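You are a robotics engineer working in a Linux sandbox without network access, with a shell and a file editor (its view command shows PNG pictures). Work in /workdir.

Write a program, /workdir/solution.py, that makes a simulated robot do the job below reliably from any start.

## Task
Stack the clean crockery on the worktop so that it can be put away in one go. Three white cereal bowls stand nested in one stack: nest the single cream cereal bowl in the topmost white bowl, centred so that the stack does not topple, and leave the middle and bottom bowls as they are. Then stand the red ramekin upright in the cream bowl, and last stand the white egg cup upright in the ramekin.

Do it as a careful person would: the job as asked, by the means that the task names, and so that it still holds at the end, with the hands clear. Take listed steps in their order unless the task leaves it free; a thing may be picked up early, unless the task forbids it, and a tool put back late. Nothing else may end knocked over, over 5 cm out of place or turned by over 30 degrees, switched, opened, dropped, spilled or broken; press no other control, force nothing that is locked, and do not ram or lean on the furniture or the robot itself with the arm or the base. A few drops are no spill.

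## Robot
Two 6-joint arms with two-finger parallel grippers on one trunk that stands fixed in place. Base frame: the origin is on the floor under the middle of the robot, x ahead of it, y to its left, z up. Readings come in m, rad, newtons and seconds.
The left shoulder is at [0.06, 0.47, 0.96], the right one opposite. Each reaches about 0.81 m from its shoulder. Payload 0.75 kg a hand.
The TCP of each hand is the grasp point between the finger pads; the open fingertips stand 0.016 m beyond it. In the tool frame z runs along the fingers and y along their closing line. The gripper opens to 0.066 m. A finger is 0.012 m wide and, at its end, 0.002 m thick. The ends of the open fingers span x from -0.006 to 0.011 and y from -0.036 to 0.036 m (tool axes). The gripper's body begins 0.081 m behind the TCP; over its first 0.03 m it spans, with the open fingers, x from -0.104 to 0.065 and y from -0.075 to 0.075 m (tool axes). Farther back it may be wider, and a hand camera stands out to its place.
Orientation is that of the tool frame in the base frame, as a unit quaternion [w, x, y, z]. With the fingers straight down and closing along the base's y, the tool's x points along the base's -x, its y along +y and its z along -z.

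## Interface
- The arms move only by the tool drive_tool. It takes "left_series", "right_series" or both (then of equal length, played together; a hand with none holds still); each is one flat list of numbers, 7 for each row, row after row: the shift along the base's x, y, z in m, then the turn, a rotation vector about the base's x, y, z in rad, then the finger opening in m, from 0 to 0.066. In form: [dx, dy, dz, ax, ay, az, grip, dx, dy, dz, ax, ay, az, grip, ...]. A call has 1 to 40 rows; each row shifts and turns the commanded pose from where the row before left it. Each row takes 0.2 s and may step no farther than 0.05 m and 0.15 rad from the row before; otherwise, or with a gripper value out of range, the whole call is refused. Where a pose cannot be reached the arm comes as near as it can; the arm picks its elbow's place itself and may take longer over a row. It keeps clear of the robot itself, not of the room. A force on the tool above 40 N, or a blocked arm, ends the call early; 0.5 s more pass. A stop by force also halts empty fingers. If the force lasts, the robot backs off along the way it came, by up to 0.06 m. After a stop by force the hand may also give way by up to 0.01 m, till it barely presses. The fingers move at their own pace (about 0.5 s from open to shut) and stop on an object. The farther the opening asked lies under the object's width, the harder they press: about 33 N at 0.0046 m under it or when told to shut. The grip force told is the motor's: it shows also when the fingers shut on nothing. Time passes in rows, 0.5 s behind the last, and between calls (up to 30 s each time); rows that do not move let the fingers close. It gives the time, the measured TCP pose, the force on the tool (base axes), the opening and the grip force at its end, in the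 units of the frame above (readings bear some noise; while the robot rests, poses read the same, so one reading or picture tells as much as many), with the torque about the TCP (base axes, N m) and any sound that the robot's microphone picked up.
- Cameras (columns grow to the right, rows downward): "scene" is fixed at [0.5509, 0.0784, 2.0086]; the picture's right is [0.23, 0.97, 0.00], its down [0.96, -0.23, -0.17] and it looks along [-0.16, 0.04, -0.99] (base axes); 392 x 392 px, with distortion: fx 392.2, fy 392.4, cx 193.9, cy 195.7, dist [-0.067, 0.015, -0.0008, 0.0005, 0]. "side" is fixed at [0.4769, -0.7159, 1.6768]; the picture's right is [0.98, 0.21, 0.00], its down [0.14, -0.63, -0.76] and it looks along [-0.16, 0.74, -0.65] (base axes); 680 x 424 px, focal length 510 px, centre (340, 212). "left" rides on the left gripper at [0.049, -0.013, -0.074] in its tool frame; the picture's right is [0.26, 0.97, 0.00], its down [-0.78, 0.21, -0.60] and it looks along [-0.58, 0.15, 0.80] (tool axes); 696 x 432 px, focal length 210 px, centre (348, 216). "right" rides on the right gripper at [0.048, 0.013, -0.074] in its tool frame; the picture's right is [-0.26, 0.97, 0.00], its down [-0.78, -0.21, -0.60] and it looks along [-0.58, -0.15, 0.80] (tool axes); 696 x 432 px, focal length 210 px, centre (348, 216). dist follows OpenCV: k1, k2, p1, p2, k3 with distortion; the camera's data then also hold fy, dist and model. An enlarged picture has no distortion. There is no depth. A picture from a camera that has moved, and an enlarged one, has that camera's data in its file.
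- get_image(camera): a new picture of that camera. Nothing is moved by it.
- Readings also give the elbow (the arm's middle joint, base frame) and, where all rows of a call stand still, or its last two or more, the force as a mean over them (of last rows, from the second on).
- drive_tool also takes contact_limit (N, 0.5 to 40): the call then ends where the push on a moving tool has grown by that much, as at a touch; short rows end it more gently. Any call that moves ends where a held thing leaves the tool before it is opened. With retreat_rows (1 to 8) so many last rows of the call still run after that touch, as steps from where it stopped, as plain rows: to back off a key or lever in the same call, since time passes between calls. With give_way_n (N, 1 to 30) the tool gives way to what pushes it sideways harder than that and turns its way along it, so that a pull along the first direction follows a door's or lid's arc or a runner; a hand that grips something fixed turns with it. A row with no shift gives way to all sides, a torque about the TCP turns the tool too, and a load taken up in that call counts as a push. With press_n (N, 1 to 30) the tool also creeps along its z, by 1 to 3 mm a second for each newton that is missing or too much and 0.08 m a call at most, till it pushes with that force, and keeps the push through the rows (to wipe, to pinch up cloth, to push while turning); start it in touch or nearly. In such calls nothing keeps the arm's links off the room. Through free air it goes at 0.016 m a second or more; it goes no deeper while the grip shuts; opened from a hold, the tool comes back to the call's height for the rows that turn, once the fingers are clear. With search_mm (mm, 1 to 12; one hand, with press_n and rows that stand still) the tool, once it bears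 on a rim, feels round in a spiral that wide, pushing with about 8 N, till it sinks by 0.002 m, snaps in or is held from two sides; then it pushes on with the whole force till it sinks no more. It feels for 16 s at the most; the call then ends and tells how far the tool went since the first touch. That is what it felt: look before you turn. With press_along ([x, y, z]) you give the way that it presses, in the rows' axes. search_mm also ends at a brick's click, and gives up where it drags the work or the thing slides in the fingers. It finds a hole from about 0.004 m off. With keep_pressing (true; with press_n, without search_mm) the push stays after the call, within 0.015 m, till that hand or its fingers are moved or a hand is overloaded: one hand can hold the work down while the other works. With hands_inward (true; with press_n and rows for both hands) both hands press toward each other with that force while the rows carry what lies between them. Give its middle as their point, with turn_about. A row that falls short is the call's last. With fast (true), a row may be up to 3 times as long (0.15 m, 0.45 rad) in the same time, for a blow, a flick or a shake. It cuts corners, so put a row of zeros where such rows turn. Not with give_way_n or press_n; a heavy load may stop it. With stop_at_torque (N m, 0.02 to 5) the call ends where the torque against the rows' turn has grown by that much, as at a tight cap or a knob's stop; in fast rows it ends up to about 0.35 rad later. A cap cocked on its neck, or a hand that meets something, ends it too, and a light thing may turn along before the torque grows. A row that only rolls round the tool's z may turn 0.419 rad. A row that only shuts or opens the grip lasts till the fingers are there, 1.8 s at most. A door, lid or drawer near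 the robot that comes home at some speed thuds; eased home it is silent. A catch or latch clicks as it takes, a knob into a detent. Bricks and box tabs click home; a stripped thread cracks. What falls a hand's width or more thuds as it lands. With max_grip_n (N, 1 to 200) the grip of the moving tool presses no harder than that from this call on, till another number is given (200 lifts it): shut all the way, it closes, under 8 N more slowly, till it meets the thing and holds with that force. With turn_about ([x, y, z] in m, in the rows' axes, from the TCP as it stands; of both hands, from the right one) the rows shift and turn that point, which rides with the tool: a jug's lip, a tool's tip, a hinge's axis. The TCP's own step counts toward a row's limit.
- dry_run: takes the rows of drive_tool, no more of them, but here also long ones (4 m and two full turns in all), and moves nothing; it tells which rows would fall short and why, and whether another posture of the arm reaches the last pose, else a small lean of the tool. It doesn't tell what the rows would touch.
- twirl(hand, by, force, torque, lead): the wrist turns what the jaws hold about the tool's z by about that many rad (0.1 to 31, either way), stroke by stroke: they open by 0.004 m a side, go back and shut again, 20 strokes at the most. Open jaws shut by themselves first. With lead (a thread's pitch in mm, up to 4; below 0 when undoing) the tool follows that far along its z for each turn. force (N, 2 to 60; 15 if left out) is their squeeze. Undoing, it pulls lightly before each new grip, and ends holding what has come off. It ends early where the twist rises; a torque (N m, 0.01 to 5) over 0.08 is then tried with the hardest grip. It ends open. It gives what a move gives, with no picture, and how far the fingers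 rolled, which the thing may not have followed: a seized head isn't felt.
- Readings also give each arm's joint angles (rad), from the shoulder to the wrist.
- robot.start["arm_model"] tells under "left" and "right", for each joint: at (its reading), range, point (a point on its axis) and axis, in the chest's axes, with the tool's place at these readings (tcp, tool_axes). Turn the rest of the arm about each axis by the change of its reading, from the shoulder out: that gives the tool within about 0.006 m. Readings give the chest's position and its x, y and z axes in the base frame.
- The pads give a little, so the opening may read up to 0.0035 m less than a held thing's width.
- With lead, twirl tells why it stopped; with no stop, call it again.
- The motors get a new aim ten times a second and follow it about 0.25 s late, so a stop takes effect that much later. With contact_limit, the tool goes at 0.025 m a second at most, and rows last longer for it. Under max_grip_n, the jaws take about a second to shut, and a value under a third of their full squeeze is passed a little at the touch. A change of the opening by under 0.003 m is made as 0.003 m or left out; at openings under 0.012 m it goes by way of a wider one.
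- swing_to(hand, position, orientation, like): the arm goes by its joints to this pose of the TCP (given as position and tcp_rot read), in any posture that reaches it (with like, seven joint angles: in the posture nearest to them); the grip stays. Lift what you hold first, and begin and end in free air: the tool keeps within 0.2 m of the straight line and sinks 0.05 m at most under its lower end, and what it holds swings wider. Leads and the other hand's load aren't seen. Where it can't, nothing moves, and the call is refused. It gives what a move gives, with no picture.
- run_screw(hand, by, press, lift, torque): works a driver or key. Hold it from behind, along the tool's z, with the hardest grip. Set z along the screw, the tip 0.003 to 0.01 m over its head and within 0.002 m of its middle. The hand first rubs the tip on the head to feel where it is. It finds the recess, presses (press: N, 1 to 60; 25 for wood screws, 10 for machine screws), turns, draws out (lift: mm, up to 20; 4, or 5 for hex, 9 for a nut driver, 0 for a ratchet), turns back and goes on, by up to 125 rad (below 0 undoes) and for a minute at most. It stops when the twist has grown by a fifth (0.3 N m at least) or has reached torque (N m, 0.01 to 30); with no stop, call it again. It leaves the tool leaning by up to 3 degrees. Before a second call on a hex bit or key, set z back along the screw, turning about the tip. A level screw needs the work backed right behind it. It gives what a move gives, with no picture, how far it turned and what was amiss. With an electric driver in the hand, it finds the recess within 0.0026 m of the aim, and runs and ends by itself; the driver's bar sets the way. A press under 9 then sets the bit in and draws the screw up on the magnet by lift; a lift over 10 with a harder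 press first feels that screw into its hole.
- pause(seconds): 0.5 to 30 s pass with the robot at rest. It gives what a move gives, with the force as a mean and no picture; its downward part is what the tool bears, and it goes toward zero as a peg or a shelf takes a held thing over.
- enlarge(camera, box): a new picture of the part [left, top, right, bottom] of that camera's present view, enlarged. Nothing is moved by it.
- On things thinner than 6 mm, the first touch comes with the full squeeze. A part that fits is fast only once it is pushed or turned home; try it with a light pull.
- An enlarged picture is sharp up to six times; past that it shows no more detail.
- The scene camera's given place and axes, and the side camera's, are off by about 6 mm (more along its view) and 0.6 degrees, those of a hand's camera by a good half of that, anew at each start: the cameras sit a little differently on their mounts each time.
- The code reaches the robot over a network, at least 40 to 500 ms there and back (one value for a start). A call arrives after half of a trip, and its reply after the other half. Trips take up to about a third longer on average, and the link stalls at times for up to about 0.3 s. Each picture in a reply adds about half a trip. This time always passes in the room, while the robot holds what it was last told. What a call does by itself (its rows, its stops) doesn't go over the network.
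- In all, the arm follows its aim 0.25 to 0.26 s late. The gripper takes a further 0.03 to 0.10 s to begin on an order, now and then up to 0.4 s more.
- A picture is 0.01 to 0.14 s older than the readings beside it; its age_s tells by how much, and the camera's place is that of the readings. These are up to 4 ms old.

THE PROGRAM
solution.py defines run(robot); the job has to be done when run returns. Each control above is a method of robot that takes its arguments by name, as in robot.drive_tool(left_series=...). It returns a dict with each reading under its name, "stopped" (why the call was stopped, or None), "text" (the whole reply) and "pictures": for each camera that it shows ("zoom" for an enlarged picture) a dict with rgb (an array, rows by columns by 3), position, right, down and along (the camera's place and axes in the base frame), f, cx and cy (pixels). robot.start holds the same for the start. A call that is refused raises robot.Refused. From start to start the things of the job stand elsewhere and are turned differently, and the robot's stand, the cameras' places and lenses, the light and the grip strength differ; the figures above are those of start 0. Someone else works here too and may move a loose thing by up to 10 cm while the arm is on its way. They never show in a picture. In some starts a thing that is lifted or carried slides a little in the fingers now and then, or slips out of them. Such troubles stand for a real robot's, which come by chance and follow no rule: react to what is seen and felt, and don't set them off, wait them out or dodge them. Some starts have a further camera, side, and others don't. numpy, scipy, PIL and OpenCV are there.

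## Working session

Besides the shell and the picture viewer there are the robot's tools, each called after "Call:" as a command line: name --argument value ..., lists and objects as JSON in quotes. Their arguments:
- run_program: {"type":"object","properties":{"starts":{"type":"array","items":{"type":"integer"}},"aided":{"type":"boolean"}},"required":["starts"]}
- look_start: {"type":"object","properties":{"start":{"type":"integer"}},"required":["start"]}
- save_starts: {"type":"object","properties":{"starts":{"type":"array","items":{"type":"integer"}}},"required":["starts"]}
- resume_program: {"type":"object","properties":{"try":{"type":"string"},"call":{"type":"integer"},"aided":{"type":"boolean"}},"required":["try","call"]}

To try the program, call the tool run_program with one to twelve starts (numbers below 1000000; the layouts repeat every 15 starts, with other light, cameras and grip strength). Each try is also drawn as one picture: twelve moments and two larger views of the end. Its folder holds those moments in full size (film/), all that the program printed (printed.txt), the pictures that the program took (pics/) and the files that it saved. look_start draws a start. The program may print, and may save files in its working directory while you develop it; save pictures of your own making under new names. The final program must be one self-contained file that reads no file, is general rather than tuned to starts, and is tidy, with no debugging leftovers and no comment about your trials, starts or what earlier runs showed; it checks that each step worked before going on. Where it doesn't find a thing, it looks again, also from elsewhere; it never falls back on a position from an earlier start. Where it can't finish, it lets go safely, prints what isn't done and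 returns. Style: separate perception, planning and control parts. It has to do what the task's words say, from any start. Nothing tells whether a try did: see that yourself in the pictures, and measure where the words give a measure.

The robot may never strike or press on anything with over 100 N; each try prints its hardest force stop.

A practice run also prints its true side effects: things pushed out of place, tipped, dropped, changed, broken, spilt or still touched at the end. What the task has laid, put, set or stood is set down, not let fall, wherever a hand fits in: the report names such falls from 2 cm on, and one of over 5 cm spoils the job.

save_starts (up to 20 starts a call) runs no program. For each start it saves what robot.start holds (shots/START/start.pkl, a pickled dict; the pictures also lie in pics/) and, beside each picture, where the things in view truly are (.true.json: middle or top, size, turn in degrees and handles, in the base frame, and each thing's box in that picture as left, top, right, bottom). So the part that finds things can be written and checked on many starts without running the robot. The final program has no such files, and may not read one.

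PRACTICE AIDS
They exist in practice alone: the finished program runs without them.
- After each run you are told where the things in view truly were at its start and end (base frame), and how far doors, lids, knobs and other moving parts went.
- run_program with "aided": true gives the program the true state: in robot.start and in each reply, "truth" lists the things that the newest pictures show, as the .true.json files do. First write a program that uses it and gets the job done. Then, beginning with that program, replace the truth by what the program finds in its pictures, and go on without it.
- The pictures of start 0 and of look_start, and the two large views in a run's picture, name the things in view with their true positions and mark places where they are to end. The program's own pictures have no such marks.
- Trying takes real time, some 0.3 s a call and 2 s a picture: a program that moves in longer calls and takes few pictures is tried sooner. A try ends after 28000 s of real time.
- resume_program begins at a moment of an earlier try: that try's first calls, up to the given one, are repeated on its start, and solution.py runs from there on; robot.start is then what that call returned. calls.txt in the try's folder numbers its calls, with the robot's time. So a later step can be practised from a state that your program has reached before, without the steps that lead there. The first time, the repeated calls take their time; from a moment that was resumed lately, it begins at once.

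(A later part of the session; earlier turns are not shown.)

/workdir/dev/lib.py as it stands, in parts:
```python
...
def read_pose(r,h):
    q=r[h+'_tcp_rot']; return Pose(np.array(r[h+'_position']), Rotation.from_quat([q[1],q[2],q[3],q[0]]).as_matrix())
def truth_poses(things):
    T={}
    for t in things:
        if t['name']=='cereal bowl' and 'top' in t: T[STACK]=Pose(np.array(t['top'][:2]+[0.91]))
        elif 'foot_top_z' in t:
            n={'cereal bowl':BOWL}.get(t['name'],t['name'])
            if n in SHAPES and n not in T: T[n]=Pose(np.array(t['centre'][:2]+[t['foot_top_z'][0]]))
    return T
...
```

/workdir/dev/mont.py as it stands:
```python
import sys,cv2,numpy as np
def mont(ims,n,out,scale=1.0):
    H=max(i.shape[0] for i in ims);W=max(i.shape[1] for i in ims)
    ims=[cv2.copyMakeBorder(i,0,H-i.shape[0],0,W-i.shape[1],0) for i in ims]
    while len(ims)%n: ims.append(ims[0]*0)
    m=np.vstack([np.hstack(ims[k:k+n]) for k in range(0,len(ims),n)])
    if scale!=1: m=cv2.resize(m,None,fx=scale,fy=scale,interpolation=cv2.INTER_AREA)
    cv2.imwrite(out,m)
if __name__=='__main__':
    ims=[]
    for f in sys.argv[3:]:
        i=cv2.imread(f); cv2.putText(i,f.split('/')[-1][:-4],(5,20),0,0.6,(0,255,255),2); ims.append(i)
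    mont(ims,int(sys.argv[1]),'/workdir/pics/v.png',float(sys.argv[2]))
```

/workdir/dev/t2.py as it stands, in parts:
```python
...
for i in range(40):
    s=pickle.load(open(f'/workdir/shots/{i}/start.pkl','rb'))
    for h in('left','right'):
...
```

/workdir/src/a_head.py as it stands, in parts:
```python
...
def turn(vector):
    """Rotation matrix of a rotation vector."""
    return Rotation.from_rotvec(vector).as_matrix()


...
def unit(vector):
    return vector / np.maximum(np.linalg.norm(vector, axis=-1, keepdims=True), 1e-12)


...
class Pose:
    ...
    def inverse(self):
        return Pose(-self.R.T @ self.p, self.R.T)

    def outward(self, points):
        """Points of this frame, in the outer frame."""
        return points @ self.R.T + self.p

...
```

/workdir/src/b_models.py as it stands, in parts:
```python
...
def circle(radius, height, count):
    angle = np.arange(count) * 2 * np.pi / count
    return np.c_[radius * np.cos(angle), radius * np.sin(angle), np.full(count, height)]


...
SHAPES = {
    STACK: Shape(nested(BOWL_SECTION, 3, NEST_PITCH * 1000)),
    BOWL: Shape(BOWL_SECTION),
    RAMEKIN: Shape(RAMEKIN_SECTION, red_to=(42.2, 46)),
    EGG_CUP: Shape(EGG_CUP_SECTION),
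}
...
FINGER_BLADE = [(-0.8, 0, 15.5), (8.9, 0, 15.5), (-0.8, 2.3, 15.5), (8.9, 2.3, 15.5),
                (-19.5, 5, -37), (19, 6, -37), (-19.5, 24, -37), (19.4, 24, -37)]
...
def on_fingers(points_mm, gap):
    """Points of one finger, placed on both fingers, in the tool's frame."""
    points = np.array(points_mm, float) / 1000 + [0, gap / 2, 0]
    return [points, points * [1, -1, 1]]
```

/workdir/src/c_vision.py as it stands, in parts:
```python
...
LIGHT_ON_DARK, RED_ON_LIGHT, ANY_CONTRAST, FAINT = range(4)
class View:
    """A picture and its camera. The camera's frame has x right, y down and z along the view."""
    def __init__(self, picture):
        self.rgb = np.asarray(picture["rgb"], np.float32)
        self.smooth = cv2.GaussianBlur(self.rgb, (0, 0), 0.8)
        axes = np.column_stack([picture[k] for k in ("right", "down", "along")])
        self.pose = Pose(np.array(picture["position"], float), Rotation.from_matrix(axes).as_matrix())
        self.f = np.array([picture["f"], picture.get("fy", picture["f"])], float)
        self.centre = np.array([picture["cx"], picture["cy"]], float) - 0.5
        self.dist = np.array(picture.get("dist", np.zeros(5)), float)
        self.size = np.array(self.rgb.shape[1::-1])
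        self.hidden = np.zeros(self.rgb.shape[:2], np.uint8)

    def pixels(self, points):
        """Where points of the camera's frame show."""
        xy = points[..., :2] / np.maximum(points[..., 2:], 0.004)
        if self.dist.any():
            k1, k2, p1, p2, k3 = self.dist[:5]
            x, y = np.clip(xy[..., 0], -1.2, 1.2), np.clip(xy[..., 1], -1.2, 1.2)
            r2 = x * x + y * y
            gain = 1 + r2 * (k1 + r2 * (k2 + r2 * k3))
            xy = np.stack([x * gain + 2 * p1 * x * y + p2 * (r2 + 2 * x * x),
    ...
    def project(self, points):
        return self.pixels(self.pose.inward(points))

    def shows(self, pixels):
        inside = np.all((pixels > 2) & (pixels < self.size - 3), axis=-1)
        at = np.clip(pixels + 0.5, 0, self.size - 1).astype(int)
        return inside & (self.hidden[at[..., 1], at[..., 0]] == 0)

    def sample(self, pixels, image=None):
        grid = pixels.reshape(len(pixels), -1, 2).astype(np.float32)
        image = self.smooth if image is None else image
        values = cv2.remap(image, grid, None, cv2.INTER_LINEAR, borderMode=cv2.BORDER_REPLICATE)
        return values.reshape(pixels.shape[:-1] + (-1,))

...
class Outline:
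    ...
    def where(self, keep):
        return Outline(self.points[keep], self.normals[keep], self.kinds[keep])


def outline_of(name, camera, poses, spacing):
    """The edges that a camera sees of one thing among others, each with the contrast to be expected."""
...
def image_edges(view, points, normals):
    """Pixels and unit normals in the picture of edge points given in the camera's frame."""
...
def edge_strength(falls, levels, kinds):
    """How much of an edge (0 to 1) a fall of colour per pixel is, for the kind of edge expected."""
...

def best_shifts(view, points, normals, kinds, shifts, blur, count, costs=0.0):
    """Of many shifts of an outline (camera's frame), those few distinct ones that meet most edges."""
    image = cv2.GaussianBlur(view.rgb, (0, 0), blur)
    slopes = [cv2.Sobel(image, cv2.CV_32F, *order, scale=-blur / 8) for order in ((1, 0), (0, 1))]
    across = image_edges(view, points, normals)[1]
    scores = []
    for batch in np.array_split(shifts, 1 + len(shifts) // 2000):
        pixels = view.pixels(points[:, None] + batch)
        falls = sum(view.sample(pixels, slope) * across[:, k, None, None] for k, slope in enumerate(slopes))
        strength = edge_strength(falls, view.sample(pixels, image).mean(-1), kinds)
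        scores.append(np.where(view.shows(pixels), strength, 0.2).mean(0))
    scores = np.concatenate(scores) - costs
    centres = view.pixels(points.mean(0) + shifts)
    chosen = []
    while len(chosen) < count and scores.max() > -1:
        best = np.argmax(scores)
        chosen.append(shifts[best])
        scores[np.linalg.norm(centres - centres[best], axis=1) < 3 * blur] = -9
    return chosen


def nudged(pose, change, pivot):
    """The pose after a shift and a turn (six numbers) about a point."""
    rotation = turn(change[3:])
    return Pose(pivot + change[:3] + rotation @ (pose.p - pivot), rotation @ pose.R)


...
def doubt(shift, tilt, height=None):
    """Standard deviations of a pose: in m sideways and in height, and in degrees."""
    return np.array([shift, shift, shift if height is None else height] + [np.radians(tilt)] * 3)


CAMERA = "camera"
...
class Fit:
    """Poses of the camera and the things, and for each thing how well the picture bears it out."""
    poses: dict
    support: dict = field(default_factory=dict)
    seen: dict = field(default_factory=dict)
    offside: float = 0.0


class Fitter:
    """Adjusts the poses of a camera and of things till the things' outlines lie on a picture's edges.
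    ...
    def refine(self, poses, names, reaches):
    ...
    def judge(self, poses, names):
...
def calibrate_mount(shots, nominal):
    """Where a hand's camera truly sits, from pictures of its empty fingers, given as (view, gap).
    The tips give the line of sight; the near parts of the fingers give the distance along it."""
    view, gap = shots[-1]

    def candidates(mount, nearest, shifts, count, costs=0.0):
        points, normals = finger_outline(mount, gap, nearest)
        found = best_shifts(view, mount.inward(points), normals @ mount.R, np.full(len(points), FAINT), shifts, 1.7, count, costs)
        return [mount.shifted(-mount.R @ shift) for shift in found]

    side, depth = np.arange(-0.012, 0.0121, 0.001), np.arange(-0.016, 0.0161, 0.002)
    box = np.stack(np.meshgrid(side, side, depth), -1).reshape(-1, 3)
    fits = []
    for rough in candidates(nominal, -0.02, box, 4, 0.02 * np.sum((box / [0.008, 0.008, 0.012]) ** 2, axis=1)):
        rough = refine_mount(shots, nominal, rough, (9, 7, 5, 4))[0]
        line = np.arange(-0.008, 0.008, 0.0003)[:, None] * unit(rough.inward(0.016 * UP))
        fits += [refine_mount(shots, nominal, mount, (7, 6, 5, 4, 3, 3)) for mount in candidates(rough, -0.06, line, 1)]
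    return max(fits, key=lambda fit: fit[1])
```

View /workdir/pics/v.png

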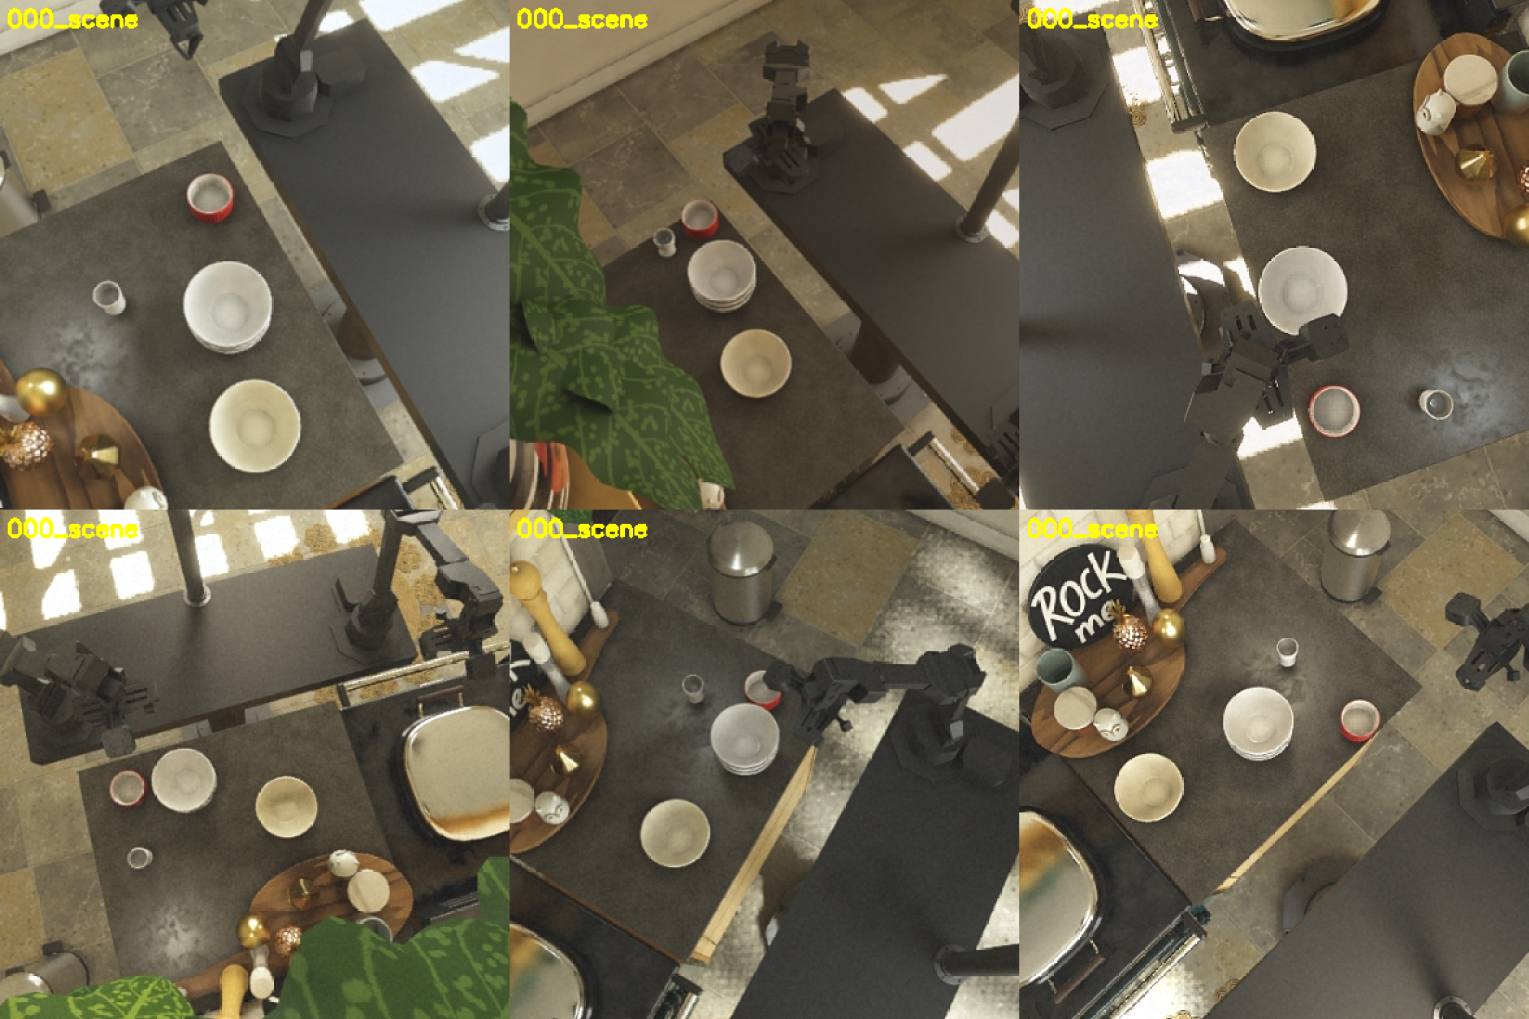

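```bash
cd /workdir; python3 - <<'E'
import re
s=open('src/c_vision.py').read()
old=s[s.index('def best_shifts'):s.index('def nudged')]
new='''def shift_scores(view, points, normals, kinds, shifts, blur):
    """How well an outline (camera's frame) meets the picture's edges after each of many shifts."""
    image, slopes = view.blurred(blur)
    across = image_edges(view, points, normals)[1]
    scores = []
    for batch in np.array_split(shifts, 1 + len(shifts) // 2000):
        pixels = view.pixels(points[:, None] + batch)
        falls = sum(view.sample(pixels, slope) * across[:, k, None, None] for k, slope in enumerate(slopes))
        strength = edge_strength(falls, view.sample(pixels, image).mean(-1), kinds)
        scores.append(np.where(view.shows(pixels), strength, 0.2).mean(0))
    return np.concatenate(scores)


def distinct_best(scores, places, apart, count):
    """Indices of the best few scores whose places lie so far apart."""
    scores, chosen = scores.copy(), []
    while len(chosen) < count and scores.max(initial=-np.inf) > -np.inf:
        chosen.append(np.argmax(scores))
        scores[np.linalg.norm(places - places[chosen[-1]], axis=1) < apart] = -np.inf
    return chosen


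def best_shifts(view, points, normals, kinds, shifts, blur, count, costs=0.0):
    scores = shift_scores(view, points, normals, kinds, shifts, blur) - costs
    return shifts[distinct_best(scores, view.pixels(points.mean(0) + shifts), 3 * blur, count)]


'''
s=s.replace(old,new)
s=s.replace('''        self.hidden = np.zeros(self.rgb.shape[:2], np.uint8)
''','''        self.hidden = np.zeros(self.rgb.shape[:2], np.uint8)
        self.blurs = {}

    def blurred(self, blur):
        """The blurred picture, and its falls to the right and downward."""
        if blur not in self.blurs:
            image = cv2.GaussianBlur(self.rgb, (0, 0), blur)
            self.blurs[blur] = image, [cv2.Sobel(image, cv2.CV_32F, *order, scale=-blur / 8) for order in ((1, 0), (0, 1))]
        return self.blurs[blur]
''')
s=s.replace("    offside: float = 0.0\n","")
open('src/c_vision.py','w').write(s)
E
cat > src/d_survey.py <<'E'
# ---------------------------------------------------------------- perception: finding things

WORK_AREA = ((0.22, 0.82), (-0.66, 0.54))


def likely_places(view, name, count, area=WORK_AREA):
    """The places on the worktop where the outline of an upright thing best meets a picture's edges."""
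    shape, tile, step = SHAPES[name], 0.12, 0.004
    side = np.arange(-tile / 2, tile / 2, step)
    shifts = np.stack(np.meshgrid(side, side, [0.0]), -1).reshape(-1, 3)
    places, scores = [np.zeros((0, 3))], [np.zeros(0)]
    for x, y in itertools.product(*(np.arange(low + tile / 2, high, tile) for low, high in area)):
        pose = Pose(np.array([x, y, WORKTOP]))
        local = view.pose.inverse() @ pose
        shown = view.shows(view.pixels(local.p + shifts @ view.pose.R + shape.height * local.axis))
        if local.p[2] < 0.08 or not shown.any():
            continue
        outline = outline_of(name, view.pose, {name: pose}, shape.radius / 5)
        outline = outline.where(outline.kinds != ANY_CONTRAST)
        blur = np.clip(np.round(1.6 * step * view.f[0] / local.p[2]) / 2, 1.0, 4.0)
        places.append(pose.p + shifts[shown])
        scores.append(shift_scores(view, local.outward(outline.points), outline.normals @ local.R.T, outline.kinds,
                                   shifts[shown] @ view.pose.R, blur))
    places, scores = np.concatenate(places), np.concatenate(scores)
    return [Pose(place) for place in places[distinct_best(scores, places, shape.radius, count)]]


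def colours_on(view, pose, radius, height):
    pixels = view.project(pose.outward(circle(radius, height, 48)))
    return view.sample(pixels[view.shows(pixels)][:, None])[:, 0] if view.shows(pixels).any() else np.zeros((1, 3))


def inside_colour(view, name, pose):
    shape = SHAPES[name]
    return np.median(colours_on(view, pose, 0.75 * shape.radius, shape.height), axis=0)


def warmth(colour):
    return (colour[..., 0] - colour[..., 2]) / (colour[..., 0] + colour[..., 2] + 10)


def surroundings(view, name, pose):
    """The colours just outside a thing's silhouette."""
    outline = outline_of(name, view.pose, {name: pose}, SHAPES[name].radius / 5)
    hull = cv2.convexHull(view.project(pose.outward(outline.points)).astype(np.float32))[:, 0]
    margin = 0.014 * view.f[0] / np.linalg.norm(pose.p - view.pose.p)
    pixels = hull + margin * unit(hull - hull.mean(0))
    return view.sample(pixels[:, None])[:, 0]
E
cat > dev/t5.py <<'E'
from lib import *
for i in range(40):
    s=pickle.load(open(f'/workdir/shots/{i}/start.pkl','rb')); v=View(s['pictures'][sys.argv[1]])
    T=truth_poses(json.load(open(f'/workdir/shots/{i}/pics/000_{sys.argv[1]}.true.json'))['things']); o=f'{i:2d} '
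    t0=time.time()
    for n in SHAPES:
        c=[]
        for p in likely_places(v,n,8 if n==EGG_CUP else 3):
            F=Fitter(v,{CAMERA:v.pose,n:p},{CAMERA:doubt(1e-4,.01),n:doubt(0.01,0.2,0.002)})
            f=F.judge(F.refine(F.beliefs,[n],(3,2,2)),[n]); q=f.poses[n]
            hit=[m for m in T if np.linalg.norm((q.p-T[m].p)[:2])<0.035]
            col=inside_colour(v,n,q); sur=surroundings(v,n,q); bg=np.median(sur,0)
            c.append((f.support[n],hit[0][0] if hit else '-',warmth(col),col.mean(),warmth(bg),bg.mean(),np.median(np.abs(np.log((sur.mean(1)+5)/(bg.mean()+5))))))
        k=[x[1] for x in c].index(n[0]) if n[0] in [x[1] for x in c] else -1
        t=c[k]; rest=sorted([x for x in c if x[1]=='-'],reverse=True)[:1]
        o+=f'| {n[0]}{k} {t[0]:.2f} w{t[2]:.2f}'+(f' i{t[3]:.0f} b{t[4]:.2f},{t[5]:.0f},{t[6]:.2f}' if n==EGG_CUP else '')+''.join(f' ({x[0]:.2f}'+(f' w{x[2]:.2f} i{x[3]:.0f} b{x[4]:.2f},{x[5]:.0f},{x[6]:.2f})' if n==EGG_CUP else ')') for x in rest)
    print(o,'%.1f'%(time.time()-t0))
E
cd dev; python3 t5.py scene
```

```text
 0 | w0 0.99 w0.13 (0.53)| c0 1.00 w0.23 (0.46)| r0 0.70 w0.18 (0.48)| e0 0.97 w0.15 i88 b0.13,59,0.04 (0.75 w0.09 i162 b0.35,61,0.33) 2.6
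 1 | w0 0.88 w0.10 (0.54)| c0 0.93 w0.20 (0.53)| r0 1.00 w0.13 (0.46)| e1 1.00 w0.09 i95 b0.13,58,0.03 (0.64 w0.10 i183 b0.27,78,0.28) 2.2
 2 | w1 0.83 w0.10 (0.63)| c0 0.92 w0.20 (0.37)| r0 0.76 w0.14 (0.55)| e0 0.97 w0.10 i81 b0.10,49,0.03 (0.75 w0.10 i148 b0.24,60,0.30) 2.5
 3 | w0 0.89 w0.08 (0.49)| c0 0.98 w0.18 (0.46)| r0 0.89 w0.13 (0.49)| e0 0.98 w0.11 i115 b0.11,96,0.06 (0.69 w0.11 i207 b0.38,99,0.53) 2.6
 4 | w0 0.80 w0.10 (0.56)| c0 0.99 w0.18 (0.46)| r0 0.92 w0.13 (0.54)| e0 0.99 w0.10 i102 b0.11,78,0.09 (0.85 w0.11 i120 b0.06,69,0.33) 2.1
 5 | w1 0.87 w0.06 (0.52)| c0 0.99 w0.14 (0.37)| r0 0.92 w0.10 (0.41)| e0 0.96 w0.08 i114 b0.09,86,0.05 (0.85 w0.26 i142 b0.35,81,0.16) 2.1
 6 | w0 0.85 w0.13 (0.35)| c0 0.93 w0.26 (0.41)| r0 0.93 w0.17 (0.49)| e1 0.93 w0.13 i85 b0.15,48,0.13 (0.92 w0.17 i155 b0.22,65,0.08) 2.2
 7 | w0 0.93 w0.13 (0.47)| c0 1.00 w0.23 (0.62)| r0 0.78 w0.17 (0.54)| e0 0.98 w0.12 i97 b0.15,55,0.05 (0.69 w0.15 i165 b0.26,79,0.31) 2.3
 8 | w0 0.91 w0.19 (0.43)| c0 1.00 w0.29 (0.86)| r0 0.75 w0.21 (0.58)| e0 0.98 w0.14 i63 b0.17,39,0.03 (0.69 w0.27 i73 b0.21,56,0.17) 2.3
 9 | w0 0.92 w0.13 (0.19)| c0 0.98 w0.22 (0.24)| r0 0.77 w0.17 (0.36)| e0 0.98 w0.13 i76 b0.15,49,0.04 (0.49 w0.34 i56 b0.30,46,0.13) 1.8
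10 | w0 0.89 w0.08 (0.45)| c0 0.98 w0.16 (0.60)| r0 1.00 w0.11 (0.53)| e4 0.96 w0.09 i103 b0.05,101,0.12 (0.64 w0.12 i172 b0.36,97,0.35) 2.0
11 | w0 1.00 w0.12 (0.42)| c0 0.97 w0.24 (0.86)| r0 0.89 w0.15 (0.56)| e1 0.96 w0.11 i108 b0.15,65,0.04 (0.78 w0.42 i134 b0.40,69,0.13) 2.5
12 | w0 1.00 w0.09 (0.44)| c0 0.98 w0.17 (0.41)| r0 0.89 w0.14 (0.50)| e0 0.99 w0.11 i126 b0.14,92,0.09 (0.57 w0.20 i140 b0.12,83,0.38) 1.9
13 | w1 0.93 w0.12 (0.46)| c0 0.97 w0.23 (0.46)| r0 0.82 w0.17 (0.39)| e0 0.94 w0.12 i114 b0.14,68,0.06 (0.84 w0.30 i129 b0.34,74,0.10) 2.4
14 | w1 0.90 w0.09 (0.26)| c0 1.00 w0.20 (0.44)| r0 0.85 w0.14 (0.39)| e0 0.99 w0.10 i92 b0.12,62,0.04 (0.67 w0.15 i124 b0.12,69,0.23) 2.2
15 | w0 0.87 w0.10 (0.59)| c0 0.84 w0.19 (0.49)| r0 0.99 w0.15 (0.42)| e0 0.99 w0.10 i111 b0.13,82,0.08 (0.70 w0.05 i214 b0.37,99,0.50) 2.0
16 | w0 0.93 w0.08 (0.32)| c0 1.00 w0.19 (0.39)| r0 0.89 w0.13 (0.52)| e0 0.97 w0.08 i84 b0.10,60,0.04 (0.63 w0.13 i141 b0.25,62,0.27) 2.2
17 | w0 0.90 w0.07 (0.57)| c0 0.98 w0.16 (0.69)| r0 0.65 w0.10 (0.51)| e5 0.90 w0.07 i86 b0.06,75,0.05 (0.78 w0.30 i138 b0.13,112,0.26) 2.6
18 | w0 0.90 w0.09 (0.45)| c0 0.99 w0.19 (0.69)| r0 0.87 w0.12 (0.60)| e0 0.95 w0.10 i120 b0.12,100,0.04 (0.56 w0.11 i184 b0.19,105,0.27) 2.6
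19 | w1 0.87 w0.11| c0 1.00 w0.19 (0.42)| r1 0.62 w0.14 (0.46)| e1 0.94 w0.09 i63 b0.08,46,0.02 (0.69 w0.14 i102 b0.07,78,0.41) 1.7
20 | w0 0.90 w0.09 (0.51)| c0 0.98 w0.18 (0.59)| r0 0.84 w0.13 (0.57)| e0 0.96 w0.11 i118 b0.14,77,0.04 (0.80 w0.10 i187 b0.36,100,0.36) 2.1
21 | w1 0.78 w0.04 (0.31)| c0 0.92 w0.14 (0.27)| r0 0.86 w0.08 (0.38)| e0 0.97 w0.04 i81 b0.08,47,0.09 (0.53 w0.10 i121 b0.04,87,0.26) 1.8
22 | w1 0.91 w0.11 (0.62)| c0 0.99 w0.22 (0.61)| r0 0.71 w0.16 (0.54)| e1 1.00 w0.12 i83 b0.13,54,0.09 (0.84 w0.42 i133 b0.34,72,0.12) 2.4
23 | w0 0.93 w0.05 (0.54)| c0 1.00 w0.15 (0.72)| r0 0.88 w0.11 (0.56)| e1 0.98 w0.05 i133 b0.03,118,0.07 (0.73 w0.39 i145 b0.32,82,0.26) 2.5
24 | w0 0.93 w0.07 (0.31)| c0 0.95 w0.18 (0.42)| r0 0.80 w0.12 (0.38)| e0 0.98 w0.09 i81 b0.10,56,0.04 (0.74 w0.15 i131 b0.31,63,0.31) 1.8
25 | w0 0.93 w0.05 (0.50)| c0 0.98 w0.13 (0.41)| r0 0.93 w0.10 (0.51)| e0 0.99 w0.06 i110 b0.11,74,0.04 (0.79 w0.08 i135 b0.06,83,0.29) 2.1
26 | w0 0.98 w0.07 (0.42)| c0 0.94 w0.15 (0.45)| r0 1.00 w0.10 (0.48)| e0 0.98 w0.07 i123 b0.08,101,0.10 (0.64 w0.11 i163 b0.25,115,0.29) 2.0
27 | w0 1.00 w0.12 (0.51)| c0 1.00 w0.20 (0.45)| r0 0.73 w0.15 (0.40)| e0 0.94 w0.10 i95 b0.09,81,0.07 (0.70 w0.26 i136 b0.37,70,0.12) 2.1
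28 | w0 0.92 w0.11 (0.45)| c0 1.00 w0.23 (0.33)| r0 0.74 w0.14 (0.48)| e2 0.97 w0.09 i80 b0.11,53,0.02 (0.78 w0.09 i172 b0.19,64,0.20) 2.3
29 | w1 0.77 w0.13 (0.50)| c0 0.83 w0.21 (0.51)| r0 0.72 w0.18 (0.44)| e0 1.00 w0.13 i107 b0.14,88,0.03 (0.61 w0.46 i89 b0.34,61,0.04) 2.2
30 | w0 0.86 w0.07 (0.73)| c0 0.95 w0.17 (0.54)| r0 0.94 w0.12 (0.48)| e0 1.00 w0.09 i110 b0.11,79,0.05 (0.71 w0.08 i209 b0.36,97,0.48) 2.2
31 | w1 0.64 w0.12 (0.54)| c0 0.75 w0.20 (0.32)| r0 0.82 w0.13 (0.46)| e2 0.88 w0.13 i100 b0.12,77,0.08 (0.67 w0.18 i154 b0.21,106,0.35) 1.9
32 | w0 0.92 w0.03 (0.59)| c0 1.00 w0.14 (0.44)| r0 0.78 w0.08 (0.48)| e1 1.00 w0.04 i83 b0.03,56,0.05 (0.78 w0.12 i125 b0.14,77,0.33) 2.7
33 | w1 0.93 w0.07 (0.37)| c0 0.98 w0.18 (0.60)| r0 0.73 w0.11 (0.42)| e0 0.98 w0.07 i78 b0.09,56,0.04 (0.76 w0.11 i132 b0.26,63,0.34) 2.5
34 | w1 0.83 w0.08 (0.50)| c0 0.79 w0.16 (0.49)| r0 0.59 w0.10 (0.59)| e0 0.91 w0.10 i103 b0.09,77,0.04 (0.74 w0.20 i181 b0.48,97,0.58) 2.5
35 | w0 1.00 w0.08 (0.69)| c0 1.00 w0.19 (0.79)| r0 0.80 w0.13 (0.57)| e3 1.00 w0.07 i89 b0.06,67,0.11 (0.84 w0.30 i98 b0.27,59,0.07) 2.5
36 | w0 0.85 w0.07| c0 0.99 w0.16| r0 0.88 w0.10 (0.38)| e0 0.97 w0.08 i120 b0.12,67,0.12 (0.46 w0.30 i111 b0.20,92,0.15) 1.9
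37 | w1 0.92 w0.09 (0.44)| c0 0.89 w0.21 (0.66)| r0 0.94 w0.13 (0.63)| e2 0.94 w0.08 i77 b0.11,45,0.07 (0.70 w0.11 i118 b0.09,74,0.23) 2.4
38 | w0 0.88 w0.12 (0.68)| c0 1.00 w0.23 (0.71)| r0 0.88 w0.16 (0.69)| e3 0.98 w0.11 i89 b0.12,56,0.10 (0.75 w0.13 i148 b0.31,66,0.28) 2.8
39 | w0 0.89 w0.17 (0.55)| c0 0.98 w0.26 (0.44)| r0 0.70 w0.21 (0.53)| e0 0.98 w0.18 i72 b0.17,44,0.04 (0.77 w0.30 i92 b0.33,54,0.08) 2.8
```

```bash
cd /workdir; cat >> src/b_models.py <<'E'
def box_skin(low, high, spacing):
    """Points on the faces of a box given in mm."""
    axes = [np.linspace(a, b, int(abs(b - a) / spacing) + 2) for a, b in zip(low, high)]
    grid = np.stack(np.meshgrid(*axes), -1).reshape(-1, 3)
    return grid[np.any((grid == low) | (grid == high), axis=1)]


def finger_skin():
    """Points on one finger, in mm."""
    tip, root = np.array(FINGER_BLADE[:4], float), np.array(FINGER_BLADE[4:], float)
    weights = np.array([[(1 - a) * (1 - b), a * (1 - b), (1 - a) * b, a * b] for a in np.linspace(0, 1, 5) for b in (0, 1)])
    blade = [weights @ (tip + share * (root - tip)) for share in np.linspace(0, 1, 16)]
    return np.concatenate(blade + [box_skin((-25, 6, -81), (28.5, 26.5, -45), 12)])


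FINGER_SKIN = finger_skin()
FINGER_TIP = np.array([0.004, 0.0, 0.0155])
BODY_SKIN = np.concatenate([box_skin((-104, -75, -125), (65, 75, -81), 20), box_skin((40, -24, -81), (66, 24, -68), 12),
                            box_skin((-50, -55, -250), (50, 55, -140), 30)]) / 1000


def hand_skin(gap):
    return np.concatenate(on_fingers(FINGER_SKIN, gap) + [BODY_SKIN])


def spins(axis, angles):
    return Rotation.from_rotvec(np.multiply.outer(angles, np.eye(3)[axis])).as_matrix()


class Kinematics:
    """An arm with its elbow up. Its angles: bearing, upper arm and forearm from the vertical, and three of the wrist."""
    UPPER_ARM, FOREARM, HAND = 0.306, 0.300, 0.200
    REACH, EASY_REACH, FOLD = 0.588, 0.54, 0.2
    LOW = np.array([-2.0, -1.2, 0.0, -2.6, 0.25, -2.9])
    HIGH = np.array([2.0, 1.35, 2.9, 2.6, 2.12, 2.9])

    def __init__(self, side):
        self.outward = 1 if side == "left" else -1
        self.shoulder = np.array([0.06, 0.47 * self.outward, 0.96])

    def wrist(self, p, R):
        return p - self.HAND * R[..., 2] - self.shoulder

    def angles(self, p, R):
        wrist = self.wrist(p, R)
        span = np.clip(np.linalg.norm(wrist, axis=-1), 0.05, self.UPPER_ARM + self.FOREARM)
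        bearing = np.arctan2(wrist[..., 1], wrist[..., 0])
        slope = np.arctan2(np.hypot(wrist[..., 0], wrist[..., 1]), wrist[..., 2])
        upper, fore = (slope + sign * np.arccos(np.minimum((a * a + span * span - b * b) / (2 * a * span), 1))
                       for sign, a, b in ((-1, self.UPPER_ARM, self.FOREARM), (1, self.FOREARM, self.UPPER_ARM)))
        rest = np.swapaxes(spins(2, bearing) @ spins(1, fore), -1, -2) @ R
        return np.stack([bearing, upper, fore, np.arctan2(rest[..., 1, 2], rest[..., 0, 2]),
                         np.arccos(np.clip(rest[..., 2, 2], -1, 1)), np.arctan2(rest[..., 2, 1], -rest[..., 2, 0])], -1)

    def pose(self, angles):
        bearing, upper, fore, twist, bend, roll = angles
        R = spins(2, bearing) @ spins(1, fore) @ spins(2, twist) @ spins(1, bend) @ spins(2, roll)
        wrist = spins(2, bearing) @ (self.UPPER_ARM * spins(1, upper) + self.FOREARM * spins(1, fore)) @ UP
        return Pose(self.shoulder + wrist + self.HAND * R[:, 2], R)

    def strain(self, p, R):
        """0 for an easy pose, rising toward the arm's limits, infinite beyond them."""
        span, angles = np.linalg.norm(self.wrist(p, R), axis=-1), self.angles(p, R)
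        room = np.minimum(angles - self.LOW, self.HIGH - angles).min(-1)
        strain = (2 * (np.maximum(span - self.EASY_REACH, 0) / (self.REACH - self.EASY_REACH)) ** 2
                  + 2 * np.maximum(1 - room / 0.25, 0) ** 2 + 0.3 * angles[..., 3] ** 2 + 0.03 * angles[..., 5] ** 2)
        return np.where((span <= self.REACH + 1e-6) & (span > self.FOLD) & (room > 0), strain, np.inf)

    def lean_needed(self, p, R):
        """The turn about the TCP that brings the wrist within reach."""
        ray = p - self.shoulder
        length = np.linalg.norm(ray, axis=-1)
        widest = np.arccos(np.clip((length ** 2 + self.HAND ** 2 - self.REACH ** 2) / (2 * length * self.HAND), -1, 1))
        present = np.arccos(np.clip(np.sum(unit(ray) * R[..., 2], axis=-1), -1, 1))
        return unit(np.cross(R[..., 2], ray)) * np.maximum(present - widest, 0)[..., None]

    def within_reach(self, pose):
        return Pose(pose.p, turn(self.lean_needed(pose.p, pose.R)) @ pose.R)

    def rest_pose(self, bearing):
        """Folded, fingers down, swung outward by that angle."""
        return self.pose([self.outward * bearing, -0.2, 1.2, 0.0, 1.85, 0.0])


E
cat > dev/t6.py <<'E'
from lib import *
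np.set_printoptions(precision=3)
L=pickle.load(open('/workdir/runs/003_start5/log.pkl','rb'))
for n,k,r in L[::12]:
    for h in ('left','right'):
        if h+'_position' in r:
            K=Kinematics(h); P=read_pose(r,h); q=K.angles(P.p,P.R); Q=K.pose(q)
            print(h,q,np.array(r[h+'_joint angles']),np.abs(Q.p-P.p).max().round(4),np.abs(Q.R-P.R).max().round(4),K.strain(P.p,P.R).round(2))
print(K.rest_pose(0), K.rest_pose(0.6))
for i in range(15):
    T=truth_poses(json.load(open(f'/workdir/shots/{i}/pics/000_scene.true.json'))['things'])
    print(i,' '.join(f"{n[:5]} {T[n].p[:2]} L{np.linalg.norm(T[n].p[:2]-[.06,.47]):.2f} R{np.linalg.norm(T[n].p[:2]-[.06,-.47]):.2f}" for n in SHAPES))
print(len(hand_skin(0.03)))
E
cd dev; python3 t6.py
```

```text
left [-0.001 -0.141  1.248 -0.     1.899 -0.003] [ 0.    -0.337  0.     1.587  0.     1.901  0.002] 0.0 0.0 0.03
right [ 0.001 -0.14   1.248 -0.002  1.899 -0.003] [ 0.002 -0.337  0.     1.585 -0.002  1.901 -0.003] 0.0 0.0 0.03
left [-0.002 -0.142  1.249  0.002  1.899 -0.003] [ 0.    -0.337  0.     1.587 -0.002  1.901  0.002] 0.0 0.0 0.03
right [ 0.514  0.151  1.448 -0.001  1.696  0.019] [ 0.515 -0.045  0.     1.492 -0.002  1.698  0.017] 0.0 0.0 0.0
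left [-0.001 -0.141  1.248 -0.     1.9   -0.003] [ 0.002 -0.337  0.     1.585  0.     1.901  0.002] 0.0 0.0 0.03
right [0.517 0.152 1.444 0.    1.697 0.022] [ 0.517 -0.044  0.     1.489  0.     1.696  0.021] 0.0 0.0 0.0
left [ 0.002 -0.14   1.247 -0.002  1.902 -0.001] [-0.002 -0.337  0.     1.583  0.002  1.902  0.   ] 0.0 0.0 0.03
right [ 0.549  0.434  1.371 -0.004  1.775  0.446] [ 0.548  0.239  0.     1.133 -0.003  1.775  0.443] 0.0 0.0 0.01
left [-0.642  0.222  1.728  0.014  1.027 -1.581] [ 0.641  0.028  0.     1.7   -0.012  1.028  1.578] 0.0 0.0 0.08
right [ 0.462 -0.294  1.179  0.007  1.659 -0.161] [ 0.463 -0.49   0.     1.67   0.007  1.66  -0.162] 0.0 0.0 0.0
Pose(p=array([ 0.297, -0.47 ,  1.169]), R=array([[-0.996,  0.   ,  0.091],
       [ 0.   ,  1.   ,  0.   ],
       [-0.091,  0.   , -0.996]])) Pose(p=array([ 0.256, -0.604,  1.169]), R=array([[-0.822,  0.565,  0.075],
       [ 0.562,  0.825, -0.052],
       [-0.091,  0.   , -0.996]]))
0 white [0.39 0.02] L0.56 R0.59 cream [0.433 0.213] L0.45 R0.78 ramek [ 0.35  -0.132] L0.67 R0.45 egg c [ 0.585 -0.216] L0.86 R0.58
1 white [ 0.39  -0.164] L0.71 R0.45 cream [0.456 0.029] L0.59 R0.64 ramek [ 0.335 -0.385] L0.90 R0.29 egg c [ 0.528 -0.273] L0.88 R0.51
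2 white [ 0.44 -0.19] L0.76 R0.47 cream [0.469 0.066] L0.57 R0.67 ramek [ 0.478 -0.34 ] L0.91 R0.44 egg c [ 0.622 -0.258] L0.92 R0.60
3 white [ 0.551 -0.13 ] L0.78 R0.60 cream [0.62  0.135] L0.65 R0.82 ramek [ 0.411 -0.314] L0.86 R0.38 egg c [ 0.646 -0.313] L0.98 R0.61
4 white [ 0.349 -0.08 ] L0.62 R0.49 cream [0.38  0.169] L0.44 R0.71 ramek [ 0.319 -0.333] L0.84 R0.29 egg c [ 0.517 -0.269] L0.87 R0.50
5 white [ 0.423 -0.03 ] L0.62 R0.57 cream [0.472 0.166] L0.51 R0.76 ramek [ 0.349 -0.268] L0.79 R0.35 egg c [ 0.606 -0.161] L0.83 R0.63
6 white [ 0.44  -0.212] L0.78 R0.46 cream [ 0.498 -0.007] L0.65 R0.64 ramek [ 0.379 -0.402] L0.93 R0.33 egg c [ 0.487 -0.392] L0.96 R0.43
7 white [0.39  0.027] L0.55 R0.60 cream [0.5   0.261] L0.49 R0.85 ramek [ 0.333 -0.202] L0.73 R0.38 egg c [ 0.512 -0.034] L0.68 R0.63
8 white [0.35 0.07] L0.49 R0.61 cream [0.523 0.262] L0.51 R0.87 ramek [ 0.323 -0.197] L0.72 R0.38 egg c [ 0.442 -0.067] L0.66 R0.56
9 white [ 0.39 -0.26] L0.80 R0.39 cream [0.412 0.048] L0.55 R0.63 ramek [ 0.328 -0.416] L0.93 R0.27 egg c [ 0.55  -0.329] L0.94 R0.51
10 white [ 0.394 -0.13 ] L0.69 R0.48 cream [0.432 0.129] L0.50 R0.71 ramek [ 0.383 -0.344] L0.88 R0.35 egg c [ 0.557 -0.39 ] L0.99 R0.50
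11 white [ 0.529 -0.03 ] L0.69 R0.64 cream [0.594 0.227] L0.59 R0.88 ramek [ 0.427 -0.175] L0.74 R0.47 egg c [ 0.559 -0.254] L0.88 R0.54
12 white [ 0.39  -0.015] L0.59 R0.56 cream [0.41  0.232] L0.42 R0.78 ramek [ 0.326 -0.232] L0.75 R0.36 egg c [ 0.549 -0.18 ] L0.81 R0.57
13 white [ 0.39 -0.16] L0.71 R0.45 cream [0.517 0.062] L0.61 R0.70 ramek [ 0.358 -0.313] L0.84 R0.34 egg c [ 0.537 -0.321] L0.92 R0.50
14 white [ 0.355 -0.13 ] L0.67 R0.45 cream [0.512 0.136] L0.56 R0.76 ramek [ 0.394 -0.265] L0.81 R0.39 egg c [ 0.573 -0.26 ] L0.89 R0.55
886
```

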